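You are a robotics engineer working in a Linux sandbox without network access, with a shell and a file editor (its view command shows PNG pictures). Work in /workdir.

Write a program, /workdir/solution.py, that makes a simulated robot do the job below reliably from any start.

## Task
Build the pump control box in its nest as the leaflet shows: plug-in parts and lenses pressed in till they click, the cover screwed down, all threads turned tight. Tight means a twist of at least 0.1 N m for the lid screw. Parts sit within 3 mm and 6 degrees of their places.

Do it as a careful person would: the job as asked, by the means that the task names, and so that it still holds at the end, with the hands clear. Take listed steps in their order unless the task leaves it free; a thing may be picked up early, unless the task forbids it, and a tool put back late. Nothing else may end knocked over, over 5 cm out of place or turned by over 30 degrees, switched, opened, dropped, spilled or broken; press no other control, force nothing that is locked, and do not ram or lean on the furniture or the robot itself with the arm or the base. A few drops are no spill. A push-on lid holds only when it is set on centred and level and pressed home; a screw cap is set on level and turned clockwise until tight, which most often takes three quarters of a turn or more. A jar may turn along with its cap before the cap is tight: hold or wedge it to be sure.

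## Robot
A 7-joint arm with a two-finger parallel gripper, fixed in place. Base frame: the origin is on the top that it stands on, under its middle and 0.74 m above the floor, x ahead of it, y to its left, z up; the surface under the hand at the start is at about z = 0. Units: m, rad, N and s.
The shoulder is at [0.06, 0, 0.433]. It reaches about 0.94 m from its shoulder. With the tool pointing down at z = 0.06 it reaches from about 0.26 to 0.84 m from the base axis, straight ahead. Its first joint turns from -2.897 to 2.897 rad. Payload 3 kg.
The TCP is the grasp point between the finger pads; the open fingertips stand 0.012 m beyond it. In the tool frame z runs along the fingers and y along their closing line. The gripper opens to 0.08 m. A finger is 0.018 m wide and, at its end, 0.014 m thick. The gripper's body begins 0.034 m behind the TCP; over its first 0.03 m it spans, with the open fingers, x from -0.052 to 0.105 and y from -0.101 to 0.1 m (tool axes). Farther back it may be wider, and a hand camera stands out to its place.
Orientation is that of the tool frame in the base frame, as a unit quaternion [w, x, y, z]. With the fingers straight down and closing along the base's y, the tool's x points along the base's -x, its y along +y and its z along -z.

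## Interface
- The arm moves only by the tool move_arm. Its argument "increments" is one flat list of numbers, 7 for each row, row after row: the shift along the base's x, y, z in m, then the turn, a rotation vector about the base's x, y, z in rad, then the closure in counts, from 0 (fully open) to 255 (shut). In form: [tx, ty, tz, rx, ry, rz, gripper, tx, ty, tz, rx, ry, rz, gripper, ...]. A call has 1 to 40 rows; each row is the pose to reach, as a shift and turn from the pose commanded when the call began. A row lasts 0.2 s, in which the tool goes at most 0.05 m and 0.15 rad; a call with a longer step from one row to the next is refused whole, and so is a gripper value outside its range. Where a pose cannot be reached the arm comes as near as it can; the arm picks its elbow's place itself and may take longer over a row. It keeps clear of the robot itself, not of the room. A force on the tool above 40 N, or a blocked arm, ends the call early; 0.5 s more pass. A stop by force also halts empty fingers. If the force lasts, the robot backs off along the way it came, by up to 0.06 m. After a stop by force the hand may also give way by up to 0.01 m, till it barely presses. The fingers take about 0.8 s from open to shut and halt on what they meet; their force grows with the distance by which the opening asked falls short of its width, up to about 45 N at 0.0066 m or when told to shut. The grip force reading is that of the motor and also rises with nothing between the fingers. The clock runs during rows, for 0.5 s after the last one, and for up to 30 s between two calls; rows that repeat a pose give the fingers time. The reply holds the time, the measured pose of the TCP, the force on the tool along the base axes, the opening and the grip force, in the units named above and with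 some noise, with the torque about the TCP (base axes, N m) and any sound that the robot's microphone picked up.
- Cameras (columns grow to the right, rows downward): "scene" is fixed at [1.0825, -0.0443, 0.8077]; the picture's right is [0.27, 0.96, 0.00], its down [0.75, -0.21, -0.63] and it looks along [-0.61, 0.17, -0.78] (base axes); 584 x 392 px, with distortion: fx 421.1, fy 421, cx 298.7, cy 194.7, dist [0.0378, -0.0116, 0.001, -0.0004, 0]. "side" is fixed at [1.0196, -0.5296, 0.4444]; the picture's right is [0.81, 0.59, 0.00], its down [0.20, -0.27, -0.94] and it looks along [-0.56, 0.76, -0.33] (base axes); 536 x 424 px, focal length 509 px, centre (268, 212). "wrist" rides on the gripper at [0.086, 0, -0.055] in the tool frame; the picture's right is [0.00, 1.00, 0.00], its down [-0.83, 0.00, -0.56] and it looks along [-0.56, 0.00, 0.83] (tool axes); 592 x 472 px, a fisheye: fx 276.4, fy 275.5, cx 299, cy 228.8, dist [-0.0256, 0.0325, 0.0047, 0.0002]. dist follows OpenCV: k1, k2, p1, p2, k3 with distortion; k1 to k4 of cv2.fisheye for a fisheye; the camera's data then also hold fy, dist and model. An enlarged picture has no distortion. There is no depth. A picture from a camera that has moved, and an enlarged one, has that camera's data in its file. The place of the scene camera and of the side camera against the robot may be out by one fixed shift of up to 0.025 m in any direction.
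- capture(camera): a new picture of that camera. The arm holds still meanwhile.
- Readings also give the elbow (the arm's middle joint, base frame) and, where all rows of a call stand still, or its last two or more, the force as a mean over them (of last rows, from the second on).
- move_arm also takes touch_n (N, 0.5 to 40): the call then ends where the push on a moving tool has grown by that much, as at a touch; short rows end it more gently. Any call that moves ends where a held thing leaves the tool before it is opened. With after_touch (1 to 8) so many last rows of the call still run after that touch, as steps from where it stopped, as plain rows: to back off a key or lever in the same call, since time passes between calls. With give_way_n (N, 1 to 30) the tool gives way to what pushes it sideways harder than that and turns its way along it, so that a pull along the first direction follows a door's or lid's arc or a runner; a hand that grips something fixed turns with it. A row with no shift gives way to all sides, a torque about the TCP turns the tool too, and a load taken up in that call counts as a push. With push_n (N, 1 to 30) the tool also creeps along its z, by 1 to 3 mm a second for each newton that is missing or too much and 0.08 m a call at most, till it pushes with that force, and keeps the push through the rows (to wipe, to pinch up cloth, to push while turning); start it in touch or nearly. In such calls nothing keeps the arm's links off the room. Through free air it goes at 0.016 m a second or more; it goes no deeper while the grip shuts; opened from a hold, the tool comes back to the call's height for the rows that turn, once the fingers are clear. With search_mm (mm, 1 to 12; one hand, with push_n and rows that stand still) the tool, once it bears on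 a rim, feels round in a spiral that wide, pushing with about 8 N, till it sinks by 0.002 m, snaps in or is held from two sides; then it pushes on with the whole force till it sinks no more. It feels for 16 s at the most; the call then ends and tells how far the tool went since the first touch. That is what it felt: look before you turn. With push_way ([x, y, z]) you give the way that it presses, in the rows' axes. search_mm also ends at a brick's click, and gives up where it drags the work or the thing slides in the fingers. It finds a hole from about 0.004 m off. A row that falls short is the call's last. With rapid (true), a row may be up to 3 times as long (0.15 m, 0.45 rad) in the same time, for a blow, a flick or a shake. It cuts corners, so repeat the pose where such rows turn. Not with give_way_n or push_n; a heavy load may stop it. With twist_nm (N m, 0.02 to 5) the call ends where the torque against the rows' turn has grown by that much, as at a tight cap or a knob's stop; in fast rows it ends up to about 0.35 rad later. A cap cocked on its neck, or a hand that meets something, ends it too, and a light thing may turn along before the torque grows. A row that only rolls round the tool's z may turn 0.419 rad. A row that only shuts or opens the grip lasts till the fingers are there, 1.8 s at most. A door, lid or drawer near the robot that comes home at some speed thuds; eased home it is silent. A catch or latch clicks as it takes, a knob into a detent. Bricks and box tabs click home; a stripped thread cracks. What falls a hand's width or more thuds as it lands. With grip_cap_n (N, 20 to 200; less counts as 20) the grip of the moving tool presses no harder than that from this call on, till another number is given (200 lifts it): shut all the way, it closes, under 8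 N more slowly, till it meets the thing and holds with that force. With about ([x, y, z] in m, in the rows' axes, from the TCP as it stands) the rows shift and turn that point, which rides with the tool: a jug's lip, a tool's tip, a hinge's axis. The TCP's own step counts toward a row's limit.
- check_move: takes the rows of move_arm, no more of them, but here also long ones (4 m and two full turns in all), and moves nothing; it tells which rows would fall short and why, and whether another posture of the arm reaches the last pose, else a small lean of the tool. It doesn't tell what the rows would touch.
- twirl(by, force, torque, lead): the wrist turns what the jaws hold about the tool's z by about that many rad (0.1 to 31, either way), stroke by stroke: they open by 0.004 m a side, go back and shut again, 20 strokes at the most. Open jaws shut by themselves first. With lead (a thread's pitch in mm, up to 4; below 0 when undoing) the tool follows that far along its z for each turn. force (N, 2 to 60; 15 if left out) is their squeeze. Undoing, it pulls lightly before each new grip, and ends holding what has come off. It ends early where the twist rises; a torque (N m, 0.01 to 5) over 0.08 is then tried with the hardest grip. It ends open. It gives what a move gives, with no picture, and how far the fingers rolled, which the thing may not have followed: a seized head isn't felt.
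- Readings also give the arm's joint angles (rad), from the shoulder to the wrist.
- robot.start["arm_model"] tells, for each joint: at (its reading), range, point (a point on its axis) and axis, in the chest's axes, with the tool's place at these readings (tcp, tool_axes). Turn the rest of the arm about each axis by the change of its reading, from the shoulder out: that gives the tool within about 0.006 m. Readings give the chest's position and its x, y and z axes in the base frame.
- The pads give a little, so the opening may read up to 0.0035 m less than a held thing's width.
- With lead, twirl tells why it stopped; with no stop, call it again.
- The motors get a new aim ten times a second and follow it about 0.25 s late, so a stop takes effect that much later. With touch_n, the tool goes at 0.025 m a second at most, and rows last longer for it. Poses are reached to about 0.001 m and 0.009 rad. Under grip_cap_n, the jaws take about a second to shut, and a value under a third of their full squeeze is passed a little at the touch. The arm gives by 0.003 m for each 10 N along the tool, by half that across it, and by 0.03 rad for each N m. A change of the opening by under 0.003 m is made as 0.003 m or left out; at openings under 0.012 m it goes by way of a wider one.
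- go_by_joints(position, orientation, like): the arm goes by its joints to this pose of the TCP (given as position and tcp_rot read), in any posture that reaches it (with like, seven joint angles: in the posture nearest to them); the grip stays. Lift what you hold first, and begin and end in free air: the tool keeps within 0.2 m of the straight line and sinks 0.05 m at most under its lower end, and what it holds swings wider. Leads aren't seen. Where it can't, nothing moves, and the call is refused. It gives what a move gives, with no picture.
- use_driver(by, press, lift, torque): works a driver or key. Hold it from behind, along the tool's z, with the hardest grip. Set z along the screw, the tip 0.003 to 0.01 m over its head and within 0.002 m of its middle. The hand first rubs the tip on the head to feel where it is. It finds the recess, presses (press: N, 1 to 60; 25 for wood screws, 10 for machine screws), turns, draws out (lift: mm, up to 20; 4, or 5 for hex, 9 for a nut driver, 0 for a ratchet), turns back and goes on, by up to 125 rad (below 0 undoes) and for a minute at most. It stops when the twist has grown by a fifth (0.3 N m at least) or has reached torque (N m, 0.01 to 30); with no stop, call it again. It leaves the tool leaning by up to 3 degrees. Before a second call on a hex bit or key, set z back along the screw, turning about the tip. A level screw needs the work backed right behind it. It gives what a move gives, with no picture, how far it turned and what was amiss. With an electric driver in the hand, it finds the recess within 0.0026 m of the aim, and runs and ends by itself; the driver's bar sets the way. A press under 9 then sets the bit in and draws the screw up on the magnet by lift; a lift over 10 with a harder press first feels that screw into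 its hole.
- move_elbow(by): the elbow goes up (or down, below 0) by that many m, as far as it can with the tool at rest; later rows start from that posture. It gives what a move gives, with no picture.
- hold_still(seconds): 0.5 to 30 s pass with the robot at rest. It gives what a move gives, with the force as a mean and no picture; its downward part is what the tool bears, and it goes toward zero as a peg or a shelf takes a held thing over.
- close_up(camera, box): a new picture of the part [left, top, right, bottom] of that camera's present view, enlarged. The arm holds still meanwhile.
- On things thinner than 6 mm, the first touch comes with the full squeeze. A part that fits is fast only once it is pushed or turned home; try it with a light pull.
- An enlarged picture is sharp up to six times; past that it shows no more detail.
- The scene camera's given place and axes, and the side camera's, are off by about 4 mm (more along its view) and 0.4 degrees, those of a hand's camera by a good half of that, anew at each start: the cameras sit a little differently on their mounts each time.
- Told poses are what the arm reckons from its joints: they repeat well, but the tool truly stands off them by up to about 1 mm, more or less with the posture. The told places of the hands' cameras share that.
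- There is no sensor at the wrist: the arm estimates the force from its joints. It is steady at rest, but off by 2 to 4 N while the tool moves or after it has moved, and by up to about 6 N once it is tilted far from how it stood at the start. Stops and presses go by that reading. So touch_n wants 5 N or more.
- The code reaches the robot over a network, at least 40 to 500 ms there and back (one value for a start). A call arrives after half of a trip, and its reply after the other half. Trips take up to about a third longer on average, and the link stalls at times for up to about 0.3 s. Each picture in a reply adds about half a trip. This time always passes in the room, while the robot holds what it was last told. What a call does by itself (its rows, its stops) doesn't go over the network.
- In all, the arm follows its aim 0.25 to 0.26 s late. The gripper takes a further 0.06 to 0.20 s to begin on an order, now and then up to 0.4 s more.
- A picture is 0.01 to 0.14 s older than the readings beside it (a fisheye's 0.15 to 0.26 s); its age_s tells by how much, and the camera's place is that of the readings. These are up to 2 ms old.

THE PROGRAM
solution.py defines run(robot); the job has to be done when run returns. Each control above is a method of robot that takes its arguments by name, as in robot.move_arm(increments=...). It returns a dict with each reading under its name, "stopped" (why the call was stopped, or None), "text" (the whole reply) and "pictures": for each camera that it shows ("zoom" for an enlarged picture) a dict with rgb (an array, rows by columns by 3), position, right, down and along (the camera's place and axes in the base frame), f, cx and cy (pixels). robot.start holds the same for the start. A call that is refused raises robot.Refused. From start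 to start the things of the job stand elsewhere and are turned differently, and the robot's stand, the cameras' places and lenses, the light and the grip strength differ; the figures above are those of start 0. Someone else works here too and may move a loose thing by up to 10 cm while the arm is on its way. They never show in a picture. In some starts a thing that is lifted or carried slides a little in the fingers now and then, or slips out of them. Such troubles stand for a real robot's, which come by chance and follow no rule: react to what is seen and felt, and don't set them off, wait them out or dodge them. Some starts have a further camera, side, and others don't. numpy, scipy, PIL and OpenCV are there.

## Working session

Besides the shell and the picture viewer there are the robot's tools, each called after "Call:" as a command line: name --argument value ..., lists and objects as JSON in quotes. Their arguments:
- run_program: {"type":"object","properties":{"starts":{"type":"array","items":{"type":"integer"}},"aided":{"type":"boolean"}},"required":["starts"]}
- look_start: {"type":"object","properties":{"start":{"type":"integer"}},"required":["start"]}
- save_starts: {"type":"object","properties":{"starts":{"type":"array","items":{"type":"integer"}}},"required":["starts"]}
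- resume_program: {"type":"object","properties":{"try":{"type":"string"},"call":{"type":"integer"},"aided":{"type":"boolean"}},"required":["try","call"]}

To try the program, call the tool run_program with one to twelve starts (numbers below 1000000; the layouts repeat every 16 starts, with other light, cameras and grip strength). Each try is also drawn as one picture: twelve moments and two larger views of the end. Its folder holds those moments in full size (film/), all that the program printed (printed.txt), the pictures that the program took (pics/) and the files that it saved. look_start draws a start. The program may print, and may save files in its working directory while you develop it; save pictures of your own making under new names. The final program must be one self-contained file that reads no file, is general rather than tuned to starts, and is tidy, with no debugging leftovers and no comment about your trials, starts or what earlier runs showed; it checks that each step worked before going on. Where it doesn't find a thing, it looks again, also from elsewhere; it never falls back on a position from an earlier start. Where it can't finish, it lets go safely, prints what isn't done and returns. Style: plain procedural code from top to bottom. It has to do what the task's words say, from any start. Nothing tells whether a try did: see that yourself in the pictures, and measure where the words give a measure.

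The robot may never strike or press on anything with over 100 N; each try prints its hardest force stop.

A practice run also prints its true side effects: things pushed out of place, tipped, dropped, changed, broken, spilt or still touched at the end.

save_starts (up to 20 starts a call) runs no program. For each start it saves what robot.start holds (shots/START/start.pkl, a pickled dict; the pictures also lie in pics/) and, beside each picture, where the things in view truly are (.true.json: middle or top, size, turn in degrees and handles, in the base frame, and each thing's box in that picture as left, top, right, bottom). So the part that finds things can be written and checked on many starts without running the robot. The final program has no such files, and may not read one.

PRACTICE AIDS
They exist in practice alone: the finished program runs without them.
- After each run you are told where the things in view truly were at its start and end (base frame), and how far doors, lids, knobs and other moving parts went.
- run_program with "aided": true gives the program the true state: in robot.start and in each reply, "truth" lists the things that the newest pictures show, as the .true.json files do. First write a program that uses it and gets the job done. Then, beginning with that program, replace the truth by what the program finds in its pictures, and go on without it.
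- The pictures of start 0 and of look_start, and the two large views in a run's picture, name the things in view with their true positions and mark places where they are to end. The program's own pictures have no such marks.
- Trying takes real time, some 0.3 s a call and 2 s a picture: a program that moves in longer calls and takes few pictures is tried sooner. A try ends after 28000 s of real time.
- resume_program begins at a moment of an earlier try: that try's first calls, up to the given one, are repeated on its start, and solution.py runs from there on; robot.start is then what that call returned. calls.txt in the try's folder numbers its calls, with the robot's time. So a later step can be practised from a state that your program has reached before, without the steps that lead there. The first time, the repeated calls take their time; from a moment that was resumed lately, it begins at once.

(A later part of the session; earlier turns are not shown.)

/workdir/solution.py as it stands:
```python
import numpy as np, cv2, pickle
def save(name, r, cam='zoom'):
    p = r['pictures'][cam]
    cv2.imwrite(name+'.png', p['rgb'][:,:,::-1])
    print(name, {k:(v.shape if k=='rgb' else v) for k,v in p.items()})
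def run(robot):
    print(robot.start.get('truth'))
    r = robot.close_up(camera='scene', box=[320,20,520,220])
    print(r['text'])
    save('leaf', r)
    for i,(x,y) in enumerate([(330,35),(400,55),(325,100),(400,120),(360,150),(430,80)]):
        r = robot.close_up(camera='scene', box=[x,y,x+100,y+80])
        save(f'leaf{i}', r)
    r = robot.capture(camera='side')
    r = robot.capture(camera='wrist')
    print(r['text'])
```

Call:
run_program --starts '[13]' --aided true

```text
start 13: the program ran to its end; ended at 7 s after 9 calls; force stops 0; side effects: none; picture: runs/002_start13/film.png
truly, at the start (base frame, m): cable grommet middle [0.291, 0.109, 0.009], turned 29.0 degrees; cable grommet middle [0.336, 0.127, 0.009], turned -12.0 degrees; cable grommet middle [0.204, 0.1, 0.009], turned 41.0 degrees; control board middle [0.203, 0.305, 0.014], turned -2.0 degrees; control box cover middle [-0.039, 0.303, 0.029], turned 26.0 degrees; mains plug middle [0.537, 0.075, 0.013], turned -1.0 degrees; motor plug middle [0.596, 0.091, 0.013], turned -14.0 degrees; sensor plug middle [0.671, 0.263, 0.013], turned 32.0 degrees; fuse carrier middle [0.701, 0.052, 0.012], turned 26.0 degrees; fuse carrier middle [0.878, 0.187, 0.012], turned 8.0 degrees; motor relay middle [0.606, 0.355, 0.018], turned 13.0 degrees; program module middle [0.73, 0.352, 0.016], turned 17.0 degrees; plug-in capacitor middle [0.776, 0.148, 0.022], turned 0.0 degrees; green lamp lens middle [0.625, 0.3, 0.014], turned 0.0 degrees; red lamp lens middle [0.67, 0.3, 0.014], turned 0.0 degrees; lid screw middle [0.715, 0.3, 0.016], turned 0.0 degrees
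truly, at the end (base frame, m): cable grommet middle [0.291, 0.109, 0.009], turned 29.0 degrees; cable grommet middle [0.336, 0.127, 0.009], turned -12.0 degrees; cable grommet middle [0.204, 0.1, 0.009], turned 41.0 degrees; control board middle [0.203, 0.305, 0.014], turned -2.0 degrees; control box cover middle [-0.039, 0.303, 0.029], turned 26.0 degrees; mains plug middle [0.537, 0.075, 0.013], turned -1.0 degrees; motor plug middle [0.596, 0.091, 0.013], turned -14.0 degrees; sensor plug middle [0.671, 0.263, 0.013], turned 32.0 degrees; fuse carrier middle [0.701, 0.052, 0.012], turned 26.0 degrees; fuse carrier middle [0.878, 0.187, 0.012], turned 8.0 degrees; motor relay middle [0.606, 0.355, 0.018], turned 13.0 degrees; program module middle [0.73, 0.352, 0.016], turned 17.0 degrees; plug-in capacitor middle [0.776, 0.148, 0.022], turned 0.0 degrees; green lamp lens middle [0.625, 0.3, 0.014], turned 0.0 degrees; red lamp lens middle [0.67, 0.3, 0.014], turned 0.0 degrees; lid screw middle [0.715, 0.3, 0.016], turned 0.0 degrees
'tilt': 0, 'foot_top_z': [0.0, 0.032]}, {'name': 'plug-in capacitor', 'centre': [0.776, 0.148, 0.022], 'size': [0.028, 0.028, 0.043], 'yaw': 0.0, 'tilt': 0, 'foot_top_z': [0.0, 0.043]}, {'name': 'green lamp lens', 'centre': [0.625, 0.3, 0.014], 'size': [0.017, 0.017, 0.02], 'yaw': 0.0, 'tilt': 0, 'foot_top_z': [0.004, 0.024]}, {'name': 'red lamp lens', 'centre': [0.67, 0.3, 0.014], 'size': [0.017, 0.017, 0.02], 'yaw': 0.0, 'tilt': 0, 'foot_top_z': [0.004, 0.024]}, {'name': 'lid screw', 'centre': [0.715, 0.3, 0.016], 'size': [0.011, 0.011, 0.024], 'yaw': 0.0, 'tilt': 0, 'foot_top_z': [0.004, 0.028]}]
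1.96 times; it has an f, cx and cy of its own
leaf {'position': array([ 1.1331, -0.3243,  0.6725]), 'right': array([0.6086, 0.7935, 0.    ]), 'down': array([ 0.4551, -0.3491, -0.8191]), 'along': array([-0.65  ,  0.4985, -0.5736]), 'f': 960.4, 'cx': 55.3, 'cy': 341.6, 'age_s': 0.113, 'rgb': (391, 584, 3)}
leaf0 {'position': array([ 1.1331, -0.3243,  0.6725]), 'right': array([0.6086, 0.7935, 0.    ]), 'down': array([ 0.4551, -0.3491, -0.8191]), 'along': array([-0.65  ,  0.4985, -0.5736]), 'f': 2402.9, 'cx': -106.3, 'cy': 782.0, 'age_s': 0.101, 'rgb': (391, 584, 3)}
leaf1 {'position': array([ 1.1331, -0.3243,  0.6725]), 'right': array([0.6086, 0.7935, 0.    ]), 'down': array([ 0.4551, -0.3491, -0.8191]), 'along': array([-0.65  ,  0.4985, -0.5736]), 'f': 2400.5, 'cx': -446.8, 'cy': 683.3, 'age_s': 0.116, 'rgb': (391, 584, 3)}
leaf2 {'position': array([ 1.1331, -0.3243,  0.6725]), 'right': array([0.6086, 0.7935, 0.    ]), 'down': array([ 0.4551, -0.3491, -0.8191]), 'along': array([-0.65  ,  0.4985, -0.5736]), 'f': 2395.6, 'cx': -81.1, 'cy': 463.3, 'age_s': 0.1, 'rgb': (391, 584, 3)}
leaf3 {'position': array([ 1.1331, -0.3243,  0.6725]), 'right': array([0.6086, 0.7935, 0.    ]), 'down': array([ 0.4551, -0.3491, -0.8191]), 'along': array([-0.65  ,  0.4985, -0.5736]), 'f': 2398.0, 'cx': -446.7, 'cy': 365.5, 'age_s': 0.115, 'rgb': (391, 584, 3)}
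leaf4 {'position': array([ 1.1331, -0.3243,  0.6725]), 'right': array([0.6086, 0.7935, 0.    ]), 'down': array([ 0.4551, -0.3491, -0.8191]), 'along': array([-0.65  ,  0.4985, -0.5736]), 'f': 2393.2, 'cx': -251.3, 'cy': 218.7, 'age_s': 0.116, 'rgb': (391, 584, 3)}
leaf5 {'position': array([ 1.1331, -0.3243,  0.6725]), 'right': array([0.6086, 0.7935, 0.    ]), 'down': array([ 0.4551, -0.3491, -0.8191]), 'along': array([-0.65  ,  0.4985, -0.5736]), 'f': 2400.5, 'cx': -592.6, 'cy': 561.0, 'age_s': 0.114, 'rgb': (391, 584, 3)}
taken
```

```bash
cd /workdir; ls -R runs/002_start13; cat runs/002_start13/calls.txt; head -c 3000 runs/002_start13/printed.txt
```

```text
runs/002_start13:
calls.txt
film
film.png
leaf.png
leaf0.png
leaf1.png
leaf2.png
leaf3.png
leaf4.png
leaf5.png
pics
printed.txt
solution.py

runs/002_start13/film:
00_0s.png
01_0s.png
02_0s.png
03_5s.png
04_5s.png
05_5s.png
06_5s.png
07_5s.png
08_5s.png
09_7s.png
10_7s.png
11_7s.png

runs/002_start13/pics:
000_scene.json
000_scene.png
000_side.json
000_side.png
000_wrist.json
000_wrist.png
001_zoom.json
001_zoom.png
002_zoom.json
002_zoom.png
003_zoom.json
003_zoom.png
004_zoom.json
004_zoom.png
005_zoom.json
005_zoom.png
006_zoom.json
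006_zoom.png
007_zoom.json
007_zoom.png
008_side.json
008_side.png
010_wrist.json
010_wrist.png
1 0.3 s close_up
2 1.0 s close_up
3 1.7 s close_up
4 2.4 s close_up
5 3.1 s close_up
6 3.9 s close_up
7 4.6 s close_up
8 5.4 s capture
9 6.2 s capture
[{'name': 'cable grommet', 'centre': [0.291, 0.109, 0.009], 'size': [0.026, 0.011, 0.018], 'yaw': 29.0, 'tilt': 0, 'foot_top_z': [0.0, 0.018]}, {'name': 'cable grommet', 'centre': [0.336, 0.127, 0.009], 'size': [0.026, 0.011, 0.018], 'yaw': -12.0, 'tilt': 0, 'foot_top_z': [0.0, 0.018]}, {'name': 'cable grommet', 'centre': [0.204, 0.1, 0.009], 'size': [0.026, 0.011, 0.018], 'yaw': 41.0, 'tilt': 0, 'foot_top_z': [0.0, 0.018]}, {'name': 'control board', 'centre': [0.203, 0.305, 0.014], 'size': [0.15, 0.114, 0.028], 'yaw': -2.0, 'tilt': 0, 'foot_top_z': [0.0, 0.028]}, {'name': 'control box cover', 'centre': [-0.039, 0.303, 0.029], 'size': [0.2, 0.152, 0.058], 'yaw': 26.0, 'tilt': 0, 'foot_top_z': [0.0, 0.058]}, {'name': 'mains plug', 'centre': [0.537, 0.075, 0.013], 'size': [0.026, 0.012, 0.025], 'yaw': -1.0, 'tilt': 0, 'foot_top_z': [0.0, 0.025]}, {'name': 'motor plug', 'centre': [0.596, 0.091, 0.013], 'size': [0.033, 0.012, 0.025], 'yaw': -14.0, 'tilt': 0, 'foot_top_z': [0.0, 0.025]}, {'name': 'sensor plug', 'centre': [0.671, 0.263, 0.013], 'size': [0.019, 0.012, 0.025], 'yaw': 32.0, 'tilt': 0, 'foot_top_z': [0.0, 0.025]}, {'name': 'fuse carrier', 'centre': [0.701, 0.052, 0.012], 'size': [0.028, 0.01, 0.024], 'yaw': 26.0, 'tilt': 0, 'foot_top_z': [0.0, 0.024]}, {'name': 'fuse carrier', 'centre': [0.878, 0.187, 0.012], 'size': [0.028, 0.01, 0.024], 'yaw': 8.0, 'tilt': 0, 'foot_top_z': [0.0, 0.024]}, {'name': 'motor relay', 'centre': [0.606, 0.355, 0.018], 'size': [0.029, 0.017, 0.036], 'yaw': 13.0, 'tilt': 0, 'foot_top_z': [0.0, 0.036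]}, {'name': 'program module', 'centre': [0.73, 0.352, 0.016], 'size': [0.035, 0.008, 0.032], 'yaw': 17.0, 'tilt': 0, 'foot_top_z': [0.0, 0.032]}, {'name': 'plug-in capacitor', 'centre': [0.776, 0.148, 0.022], 'size': [0.028, 0.028, 0.043], 'yaw': 0.0, 'tilt': 0, 'foot_top_z': [0.0, 0.043]}, {'name': 'green lamp lens', 'centre': [0.625, 0.3, 0.014], 'size': [0.017, 0.017, 0.02], 'yaw': 0.0, 'tilt': 0, 'foot_top_z': [0.004, 0.024]}, {'name': 'red lamp lens', 'centre': [0.67, 0.3, 0.014], 'size': [0.017, 0.017, 0.02], 'yaw': 0.0, 'tilt': 0, 'foot_top_z': [0.004, 0.024]}, {'name': 'lid screw', 'centre': [0.715, 0.3, 0.016], 'size': [0.011, 0.011, 0.024], 'yaw': 0.0, 'tilt': 0, 'foot_top_z': [0.004, 0.028]}]
1.96 times; it has an f, cx and cy of its own
leaf {'position': array([ 1.1331, -0.3243,  0.6725]), 'right': array([0.6086, 0.7935, 0.    ]), 'down': array([ 0.4551, -0.3491, -0.8191]), 'along': array([-0.65  ,  0.4985, -0.5736]), 'f': 960.4, 'cx': 55.3, 'cy': 341.6, 'age_s': 0.113, 'rgb': (391, 584, 3)}
leaf0 {'position': array([ 1.1331, -0.3243,  0.6725]), 'right': array([0.6086, 0.7935, 0.    ]), 'down': array([ 0.4551, -0.3491, -0.8191]), 'along': array([-0.65  ,  0.4985, -0.5736]), 'f': 2402.9, 'cx': -106.3, 'cy': 782.0, 'age_s': 0.101, 'rgb': (391, 584, 3)}
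leaf1 {'position': array([ 1.1331, -0.3243,  0.6725]), 'right': array([0.6086, 0.7935, 0.    ]), 'down': array([ 0.4551, -0.3491, -0.8191]), 'along': array([-0
```

View /workdir/runs/002_start13/film.png

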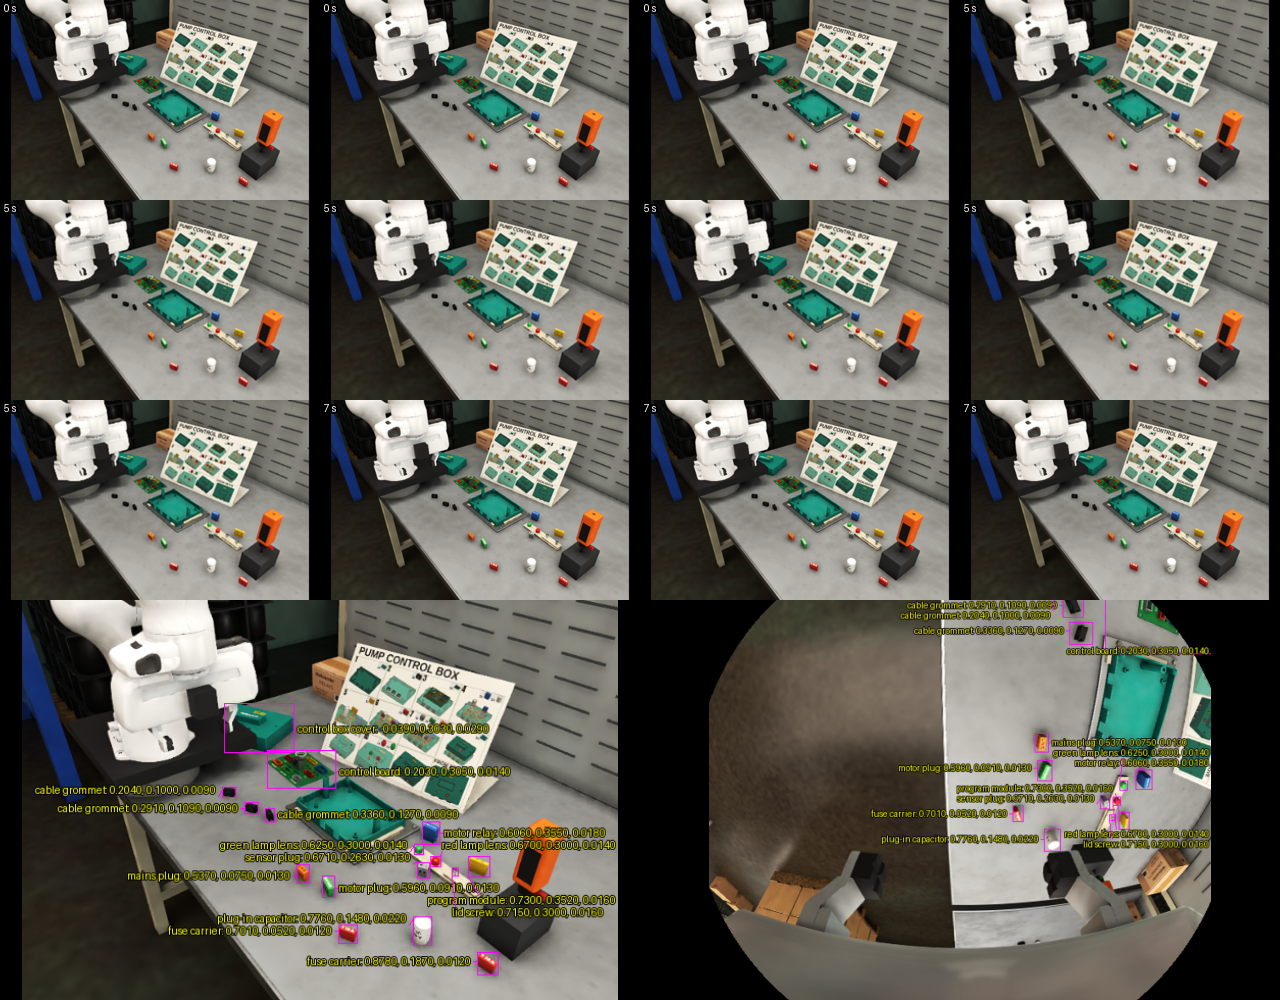

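```bash
cd /workdir; python3 -c "
import cv2, numpy as np
ims=[cv2.imread(f'runs/002_start13/leaf{i}.png') for i in range(6)]
m=np.vstack([np.hstack(ims[:3]),np.hstack(ims[3:])])
cv2.imwrite('pics/m.png',m)
"
```

```text
(no output)
```

View /workdir/pics/m.png

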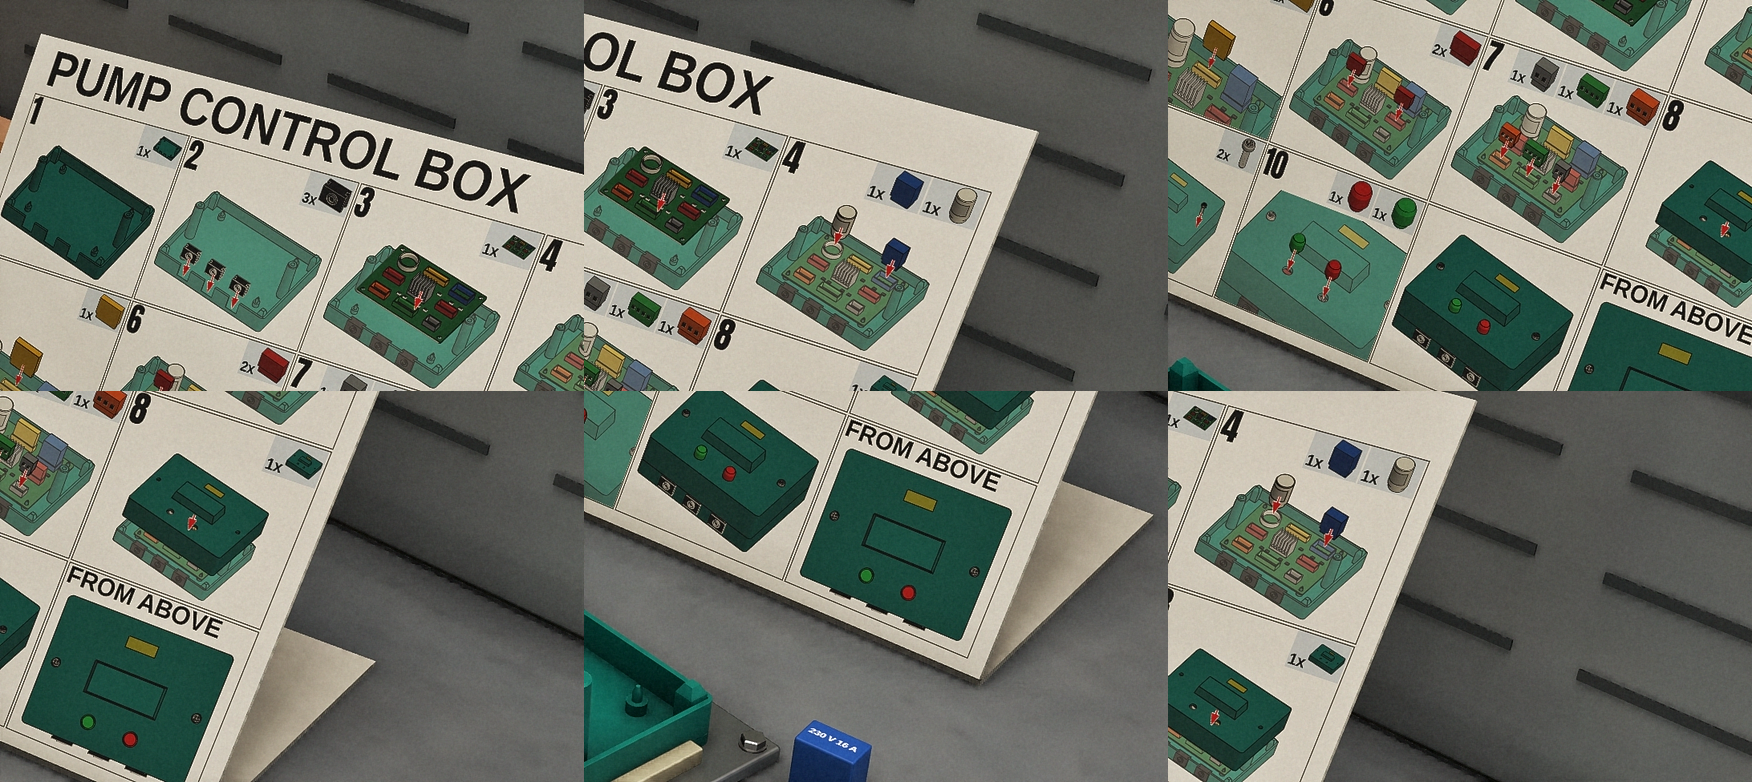

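```bash
mkdir -p /workdir/dev; cd /workdir; cat > dev/base.py <<'EOF'
import numpy as np, cv2, pickle
from scipy.spatial.transform import Rotation as Rot
np.set_printoptions(precision=4, suppress=True, linewidth=160)
S = {}
def q2R(q): return Rot.from_quat([q[1], q[2], q[3], q[0]]).as_matrix()
def R2q(R):
    q = Rot.from_matrix(R).as_quat(); return [q[3], q[0], q[1], q[2]]
def Rz(a): return Rot.from_rotvec([0,0,a]).as_matrix()
def Ry(a): return Rot.from_rotvec([0,a,0]).as_matrix()
DOWN = np.diag([-1.,1,-1])
def down(yaw, pitch=0.): return Rz(yaw) @ Ry(pitch) @ DOWN
def note(r):
    if 'position' in r:
        S['r']=r; S['p']=np.array(r['position']); S['R']=q2R(r['tcp_rot'])
    return r
def init(robot):
    S['robot']=robot; note(robot.start); S['g']=0; S['n']=0
def rows_to(p, R, g, step=0.045, rstep=0.14):
    d = np.array(p)-S['p']; rv = Rot.from_matrix(R@S['R'].T).as_rotvec()
    n = max(1,int(np.ceil(max(np.linalg.norm(d)/step, np.linalg.norm(rv)/rstep))))
    return [list(d*(i+1)/n)+list(rv*(i+1)/n)+[g] for i in range(n)]
def go(p, R=None, g=None, step=0.045, hold=0, **kw):
    if R is None: R=S['R']
    if g is None: g=S['g']
    S['g']=g
    rows=rows_to(p,R,g,step)
    rows+= [rows[-1]]*hold
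    r=note(S['robot'].move_arm(increments=[float(x) for row in rows[:40] for x in row], **kw))
    print('go',np.array(p),'->',S['p'],'rerr',Rot.from_matrix(R@S['R'].T).as_rotvec(),'stop',r['stopped'],'F',r['contact_force'],'gap',r['finger_gap'],'j',r['joint angles'], list(r['pictures']) if r.get('pictures') else None)
    return r
def project(c, P):
    P=np.atleast_2d(P)-c['position']
    X=np.stack([P@c['right'],P@c['down'],P@c['along']],1)
    fy=c.get('fy',c['f'])
    if c.get('model')=='fisheye':
        r=np.hypot(X[:,0],X[:,1])+1e-12; th=np.arctan2(r,X[:,2]); k=c['dist']
        td=th*(1+k[0]*th**2+k[1]*th**4+k[2]*th**6+k[3]*th**8)
        return np.stack([c['f']*td*X[:,0]/r+c['cx'], fy*td*X[:,1]/r+c['cy']],1)
    x=X[:,0]/X[:,2]; y=X[:,1]/X[:,2]
    if c.get('model')=='radial':
        k1,k2,p1,p2,k3=c['dist']; r2=x*x+y*y; s=1+k1*r2+k2*r2**2+k3*r2**3
        x,y=x*s+2*p1*x*y+p2*(r2+2*x*x), y*s+p1*(r2+2*y*y)+2*p2*x*y
    return np.stack([c['f']*x+c['cx'], fy*y+c['cy']],1)
def save(name, r, cam):
    p = dict(r['pictures'][cam]); p['tcp']=S['p'].copy(); p['R']=S['R'].copy(); p['truth']=r.get('truth')
    cv2.imwrite(name+'.png', p['rgb'][:,:,::-1])
    pickle.dump(p, open(name+'.pkl','wb'))
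    return p
def cap(name, cam='wrist'):
    return save(name, note(S['robot'].capture(camera=cam)), cam)
def zoom_at(name, c, P, half, cam='wrist'):
    u,v=project(c,P)[0]; H,W=c['rgb'].shape[:2]
    hv=half*H/W
    box=[int(max(0,u-half)),int(max(0,v-hv)),int(min(W,u+half)),int(min(H,v+hv))]
    r=note(S['robot'].close_up(camera=cam, box=box))
    p=save(name,r,'zoom')
    print(name, box, r['text'][:200], {k:(v.shape if k=='rgb' else v) for k,v in p.items() if k not in ('truth','R')})
    return p
CAMOFF=np.array([0.086,0,-0.055]); CAMDIR=np.array([-0.5624,0,0.8269])
def look_pose(P, dist, yaw, pitch):
    R=down(yaw,pitch)
    return np.array(P)-R@CAMDIR*dist-R@CAMOFF, R
EOF
cat > dev/e1.py <<'EOF'
def run(robot):
    init(robot)
    go([0.45,0.1,0.33], down(0))
    # leaflet
    p,R=look_pose([0.42,0.53,0.13],0.3,np.pi/2*0.9,-0.3)
    go(p,R); c=cap('leaf')
    k=0
    for v in (140,200,260,320):
        for u in (190,263,336,409):
            r=robot.close_up(camera='wrist',box=[u-55,v-44,u+55,v+44]); save(f'leaf{k:02d}',r,'zoom'); k+=1
    go([0.45,0.15,0.33], down(0))
    p,R=look_pose([0.43,0.27,0.0],0.25,0,0.55)
    go(p,R); c=cap('box'); zoom_at('box_z',c,[0.43,0.27,0],170)
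    p,R=look_pose([0.69,0.3,0.0],0.25,0,0.3)
    go(p,R); c=cap('strip'); zoom_at('strip_z',c,[0.69,0.3,0],120)
    p,R=look_pose([0.203,0.305,0.0],0.25,0.5,0.55)
    go(p,R); c=cap('board'); zoom_at('board_z',c,[0.203,0.305,0],130)
    p,R=look_pose([-0.039,0.303,0.03],0.28,1.0,0.55)
    go([0.15,0.38,0.3],down(0.8,0.55))
    go(p,R); c=cap('cover'); zoom_at('cover_z',c,[-0.039,0.303,0.03],150)
EOF
cat dev/base.py dev/e1.py > solution.py
```

```text
(no output)
```

Call:
run_program --starts '[13]' --aided true

```text
start 13: the program ran to its end; ended at 40 s after 33 calls; force stops 0; side effects: none; picture: runs/003_start13/film.png
truly, at the start (base frame, m): cable grommet middle [0.291, 0.109, 0.009], turned 29.0 degrees; cable grommet middle [0.336, 0.127, 0.009], turned -12.0 degrees; cable grommet middle [0.204, 0.1, 0.009], turned 41.0 degrees; control board middle [0.203, 0.305, 0.014], turned -2.0 degrees; control box cover middle [-0.039, 0.303, 0.029], turned 26.0 degrees; mains plug middle [0.537, 0.075, 0.013], turned -1.0 degrees; motor plug middle [0.596, 0.091, 0.013], turned -14.0 degrees; sensor plug middle [0.671, 0.263, 0.013], turned 32.0 degrees; fuse carrier middle [0.701, 0.052, 0.012], turned 26.0 degrees; fuse carrier middle [0.878, 0.187, 0.012], turned 8.0 degrees; motor relay middle [0.606, 0.355, 0.018], turned 13.0 degrees; program module middle [0.73, 0.352, 0.016], turned 17.0 degrees; plug-in capacitor middle [0.776, 0.148, 0.022], turned 0.0 degrees; green lamp lens middle [0.625, 0.3, 0.014], turned 0.0 degrees; red lamp lens middle [0.67, 0.3, 0.014], turned 0.0 degrees; lid screw middle [0.715, 0.3, 0.016], turned 0.0 degrees
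truly, at the end (base frame, m): cable grommet middle [0.291, 0.109, 0.009], turned 29.0 degrees; cable grommet middle [0.336, 0.127, 0.009], turned -12.0 degrees; cable grommet middle [0.204, 0.1, 0.009], turned 41.0 degrees; control board middle [0.203, 0.305, 0.014], turned -2.0 degrees; control box cover middle [-0.039, 0.303, 0.029], turned 26.0 degrees; mains plug middle [0.537, 0.075, 0.013], turned -1.0 degrees; motor plug middle [0.596, 0.091, 0.013], turned -14.0 degrees; sensor plug middle [0.671, 0.263, 0.013], turned 32.0 degrees; fuse carrier middle [0.701, 0.052, 0.012], turned 26.0 degrees; fuse carrier middle [0.878, 0.187, 0.012], turned 8.0 degrees; motor relay middle [0.606, 0.355, 0.018], turned 13.0 degrees; program module middle [0.73, 0.352, 0.016], turned 17.0 degrees; plug-in capacitor middle [0.776, 0.148, 0.022], turned 0.0 degrees; green lamp lens middle [0.625, 0.3, 0.014], turned 0.0 degrees; red lamp lens middle [0.67, 0.3, 0.014], turned 0.0 degrees; lid screw middle [0.715, 0.3, 0.016], turned 0.0 degrees
7 0.1512 0.3294] rerr [-0.002  0.    -0.004] stop None F [0.6, -0.2, 1.5] gap 0.08 j [0.304, -0.234, 0.066, 2.62, 0.024, 0.754, 0.346] None
go [0.4628 0.27   0.1579] -> [0.4626 0.2704 0.1577] rerr [0.     0.0008 0.    ] stop None F [1.2, 0.5, 1.9] gap 0.08 j [0.398, 0.538, 0.112, 2.061, 0.232, 1.047, 0.34] None
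box_z [129, 94, 469, 365] 1.36 times; it has an f, cx and cy of its own {'position': array([0.417 , 0.2697, 0.2498]), 'right': array([0.001 , 1.    , 0.0002]), 'down': array([ 0.9989, -0.0009,  0.0488]), 'along': array([ 0.0488,  0.0002, -0.9989]), 'f': 375.6, 'cx': 295.8, 'cy': 294.4, 'age_s': 0.165, 'rgb': (592, 592, 3), 'tcp': array([0.4626, 0.2704, 0.1577])}
go [0.6827 0.3    0.1611] -> [0.6829 0.2997 0.1619] rerr [ 0.0026 -0.0053  0.0037] stop None F [-0.7, 0.0, 2.2] gap 0.08 j [0.394, 0.96, 0.035, 1.251, 0.099, 1.213, 0.372] None
strip_z [180, 133, 420, 324] 2.19 times; it has an f, cx and cy of its own {'position': array([0.6163, 0.2996, 0.2403]), 'right': array([ 0.0048,  1.    , -0.0004]), 'down': array([ 0.9565, -0.0045,  0.2916]), 'along': array([ 0.2916, -0.0018, -0.9565]), 'f': 606.5, 'cx': 293.0, 'cy': 296.6, 'age_s': 0.181, 'rgb': (592, 592, 3), 'tcp': array([0.6829, 0.2997, 0.1619])}
go [0.2317 0.3207 0.1579] -> [0.2303 0.3204 0.1576] rerr [-0.0019  0.0085  0.0023] stop None F [-0.2, 0.4, -0.3] gap 0.08 j [0.623, 0.314, 0.347, 2.498, 0.18, 0.841, 0.328] None
board_z [168, 125, 428, 332] 1.98 times; it has an f, cx and cy of its own {'position': array([0.1906, 0.2991, 0.2494]), 'right': array([-0.4765,  0.8792, -0.0016]), 'down': array([0.8778, 0.4759, 0.054 ]), 'along': array([ 0.0483,  0.0244, -0.9986]), 'f': 547.6, 'cx': 298.5, 'cy': 296.6, 'age_s': 0.178, 'rgb': (592, 592, 3), 'tcp': array([0.2303, 0.3204, 0.1576])}
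go [0.15 0.38 0.3 ] -> [0.1499 0.38   0.3003] rerr [-0.0015 -0.0033 -0.0045] stop None F [0.6, 0.3, 0.1] gap 0.08 j [0.724, 0.026, 0.513, 2.375, 0.223, 1.258, 0.309] None
go [-0.0221  0.3294  0.2179] -> [-0.0211  0.3292  0.2173] rerr [-0.0006 -0.0044 -0.0005] stop None F [0.4, 0.9, -0.1] gap 0.08 j [0.934, 0.079, 0.73, 2.623, 0.354, 0.934, 0.391] None
cover_z [148, 109, 448, 348] 1.63 times; it has an f, cx and cy of its own {'position': array([-0.0455,  0.292 ,  0.3097]), 'right': array([-0.841 ,  0.5409,  0.0033]), 'down': array([0.5405, 0.8402, 0.0452]), 'along': array([ 0.0217,  0.0398, -0.999 ]), 'f': 451.8, 'cx': 298.2, 'cy': 296.5, 'age_s': 0.174, 'rgb': (592, 592, 3), 'tcp': array([-0.0211,  0.3292,  0.2173])}
```

```bash
cd /workdir; cat > dev/mos.py <<'EOF'
import sys, cv2, numpy as np, os
def mos(files, cols, out, size=None):
    ims=[]
    for f in files:
        im=cv2.imread(f)
        if im is None: print('missing',f); continue
        ims.append((f,im))
    H=max(i.shape[0] for _,i in ims); W=max(i.shape[1] for _,i in ims)
    if size: 
        s=size/W; W=size; H=int(H*s)
    else: s=1
    tiles=[]
    for f,im in ims:
        if s!=1: im=cv2.resize(im,None,fx=s,fy=s,interpolation=cv2.INTER_AREA if s<1 else cv2.INTER_CUBIC)[:H,:W]
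        t=np.zeros((H,W,3),np.uint8); t[:im.shape[0],:im.shape[1]]=im
        cv2.putText(t,os.path.basename(f)[:-4],(4,16),0,0.5,(0,0,0),3); cv2.putText(t,os.path.basename(f)[:-4],(4,16),0,0.5,(0,255,255),1)
        tiles.append(t)
    while len(tiles)%cols: tiles.append(np.zeros((H,W,3),np.uint8))
    cv2.imwrite(out,np.vstack([np.hstack(tiles[i:i+cols]) for i in range(0,len(tiles),cols)]))
if __name__=='__main__':
    a=sys.argv[1:]; size=None
    if a[0].startswith('-s'): size=int(a[0][2:]); a=a[1:]
    mos(a[1:],int(a[0]),'/workdir/pics/m.png',size)
EOF
cd runs/003_start13; head -c 1500 printed.txt; python3 ../../dev/mos.py 3 leaf.png box.png box_z.png strip_z.png board_z.png cover_z.png
```

```text
go [0.45 0.1  0.33] -> [0.4501 0.099  0.3301] rerr [0. 0. 0.] stop None F [0.0, 1.1, 1.8] gap 0.08 j [0.222, -0.284, 0.026, 2.669, 0.01, 0.757, 0.239] None
go [0.3987 0.3956 0.29  ] -> [0.3984 0.3957 0.2903] rerr [0.0013 0.0016 0.002 ] stop None F [2.2, -2.3, 2.9] gap 0.08 j [0.674, 0.068, 0.192, 2.475, 0.398, 0.368, -0.904] None
go [0.45 0.15 0.33] -> [0.4507 0.1512 0.3294] rerr [-0.002  0.    -0.004] stop None F [0.6, -0.2, 1.5] gap 0.08 j [0.304, -0.234, 0.066, 2.62, 0.024, 0.754, 0.346] None
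go [0.4628 0.27   0.1579] -> [0.4626 0.2704 0.1577] rerr [0.     0.0008 0.    ] stop None F [1.2, 0.5, 1.9] gap 0.08 j [0.398, 0.538, 0.112, 2.061, 0.232, 1.047, 0.34] None
box_z [129, 94, 469, 365] 1.36 times; it has an f, cx and cy of its own {'position': array([0.417 , 0.2697, 0.2498]), 'right': array([0.001 , 1.    , 0.0002]), 'down': array([ 0.9989, -0.0009,  0.0488]), 'along': array([ 0.0488,  0.0002, -0.9989]), 'f': 375.6, 'cx': 295.8, 'cy': 294.4, 'age_s': 0.165, 'rgb': (592, 592, 3), 'tcp': array([0.4626, 0.2704, 0.1577])}
go [0.6827 0.3    0.1611] -> [0.6829 0.2997 0.1619] rerr [ 0.0026 -0.0053  0.0037] stop None F [-0.7, 0.0, 2.2] gap 0.08 j [0.394, 0.96, 0.035, 1.251, 0.099, 1.213, 0.372] None
strip_z [180, 133, 420, 324] 2.19 times; it has an f, cx and cy of its own {'position': array([0.6163, 0.2996, 0.2403]), 'right': array([ 0.0048,  1.    , -0.0004]), 'down': array([ 0.9565, -0.0045,  0.2916]), 'along': array([ 0.2916, -0.0018, -0.9565]), 'f': 606.5, 'cx': 293.0, 'cy'
```

View /workdir/pics/m.png

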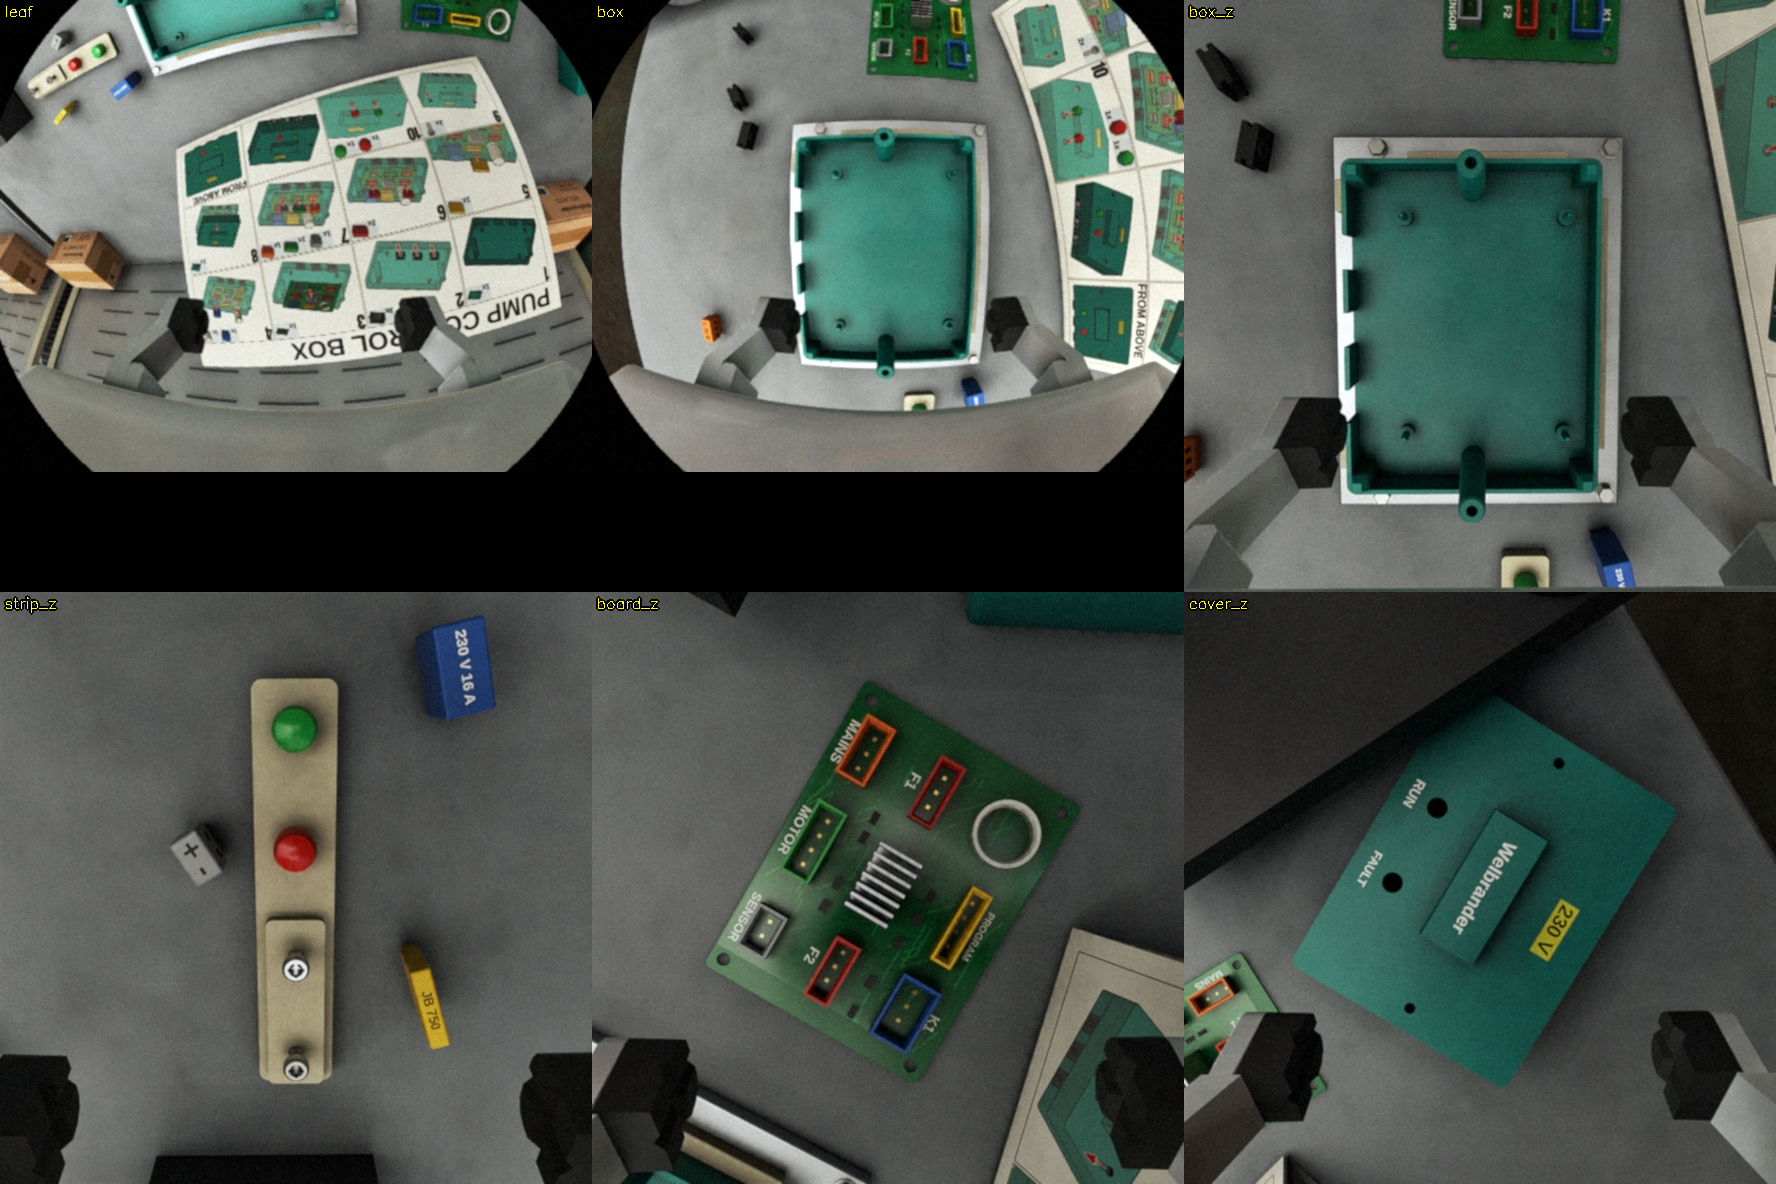

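```bash
cd /workdir/runs/003_start13; python3 - <<'EOF'
import pickle, cv2, numpy as np, glob, sys
sys.path.insert(0,'/workdir/dev')
from base import *
cs=[pickle.load(open(f,'rb')) for f in sorted(glob.glob('leaf??.pkl'))]
c0=pickle.load(open('leaf.pkl','rb'))
def ray(c,u,v):
    x=(u-c['cx'])/c['f']; y=(v-c['cy'])/c['fy']; td=np.hypot(x,y); th=td
    k=c['dist']
    for i in range(10): th=td/(1+k[0]*th**2+k[1]*th**4+k[2]*th**6+k[3]*th**8)
    return np.sin(th)*(x/td*c['right']+y/td*c['down'])+np.cos(th)*c['along']
# corners of sheet in fisheye picture
bl=ray(c0,477,57); br=ray(c0,177,150); tl=ray(c0,561,307); tr=ray(c0,203,366)
# plane through parallelogram
A=np.stack([bl,-br,-tl],1); s=np.linalg.solve(A,-tr)
BL,BR,TL,TR=bl*s[0],br*s[1],tl*s[2],tr
W=2400;H=int(W*np.linalg.norm(TL-BL)/np.linalg.norm(BR-BL))
a,b=np.meshgrid(np.linspace(0,1,W),np.linspace(0,1,H))
P=(TL+a[...,None]*(TR-TL)+b[...,None]*(BL-TL)).reshape(-1,3)+c0['position']
uv=project(c0,P).reshape(H,W,2).astype(np.float32)
out=cv2.remap(c0['rgb'],uv[...,0],uv[...,1],cv2.INTER_CUBIC); best=np.full((H,W),1e9)
for c in cs:
    uv=project(c,P).reshape(H,W,2).astype(np.float32)
    h,w=c['rgb'].shape[:2]
    d=np.maximum(abs(uv[...,0]-w/2)/(w/2),abs(uv[...,1]-h/2)/(h/2))
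    m=(d<0.99)&(d<best)
    out[m]=cv2.remap(c['rgb'],uv[...,0],uv[...,1],cv2.INTER_CUBIC)[m]; best[m]=d[m]
cv2.imwrite('/workdir/pics/leaflet.png',out[:,:,::-1]); print(out.shape)
EOF
```

```text
(1709, 2400, 3)
```

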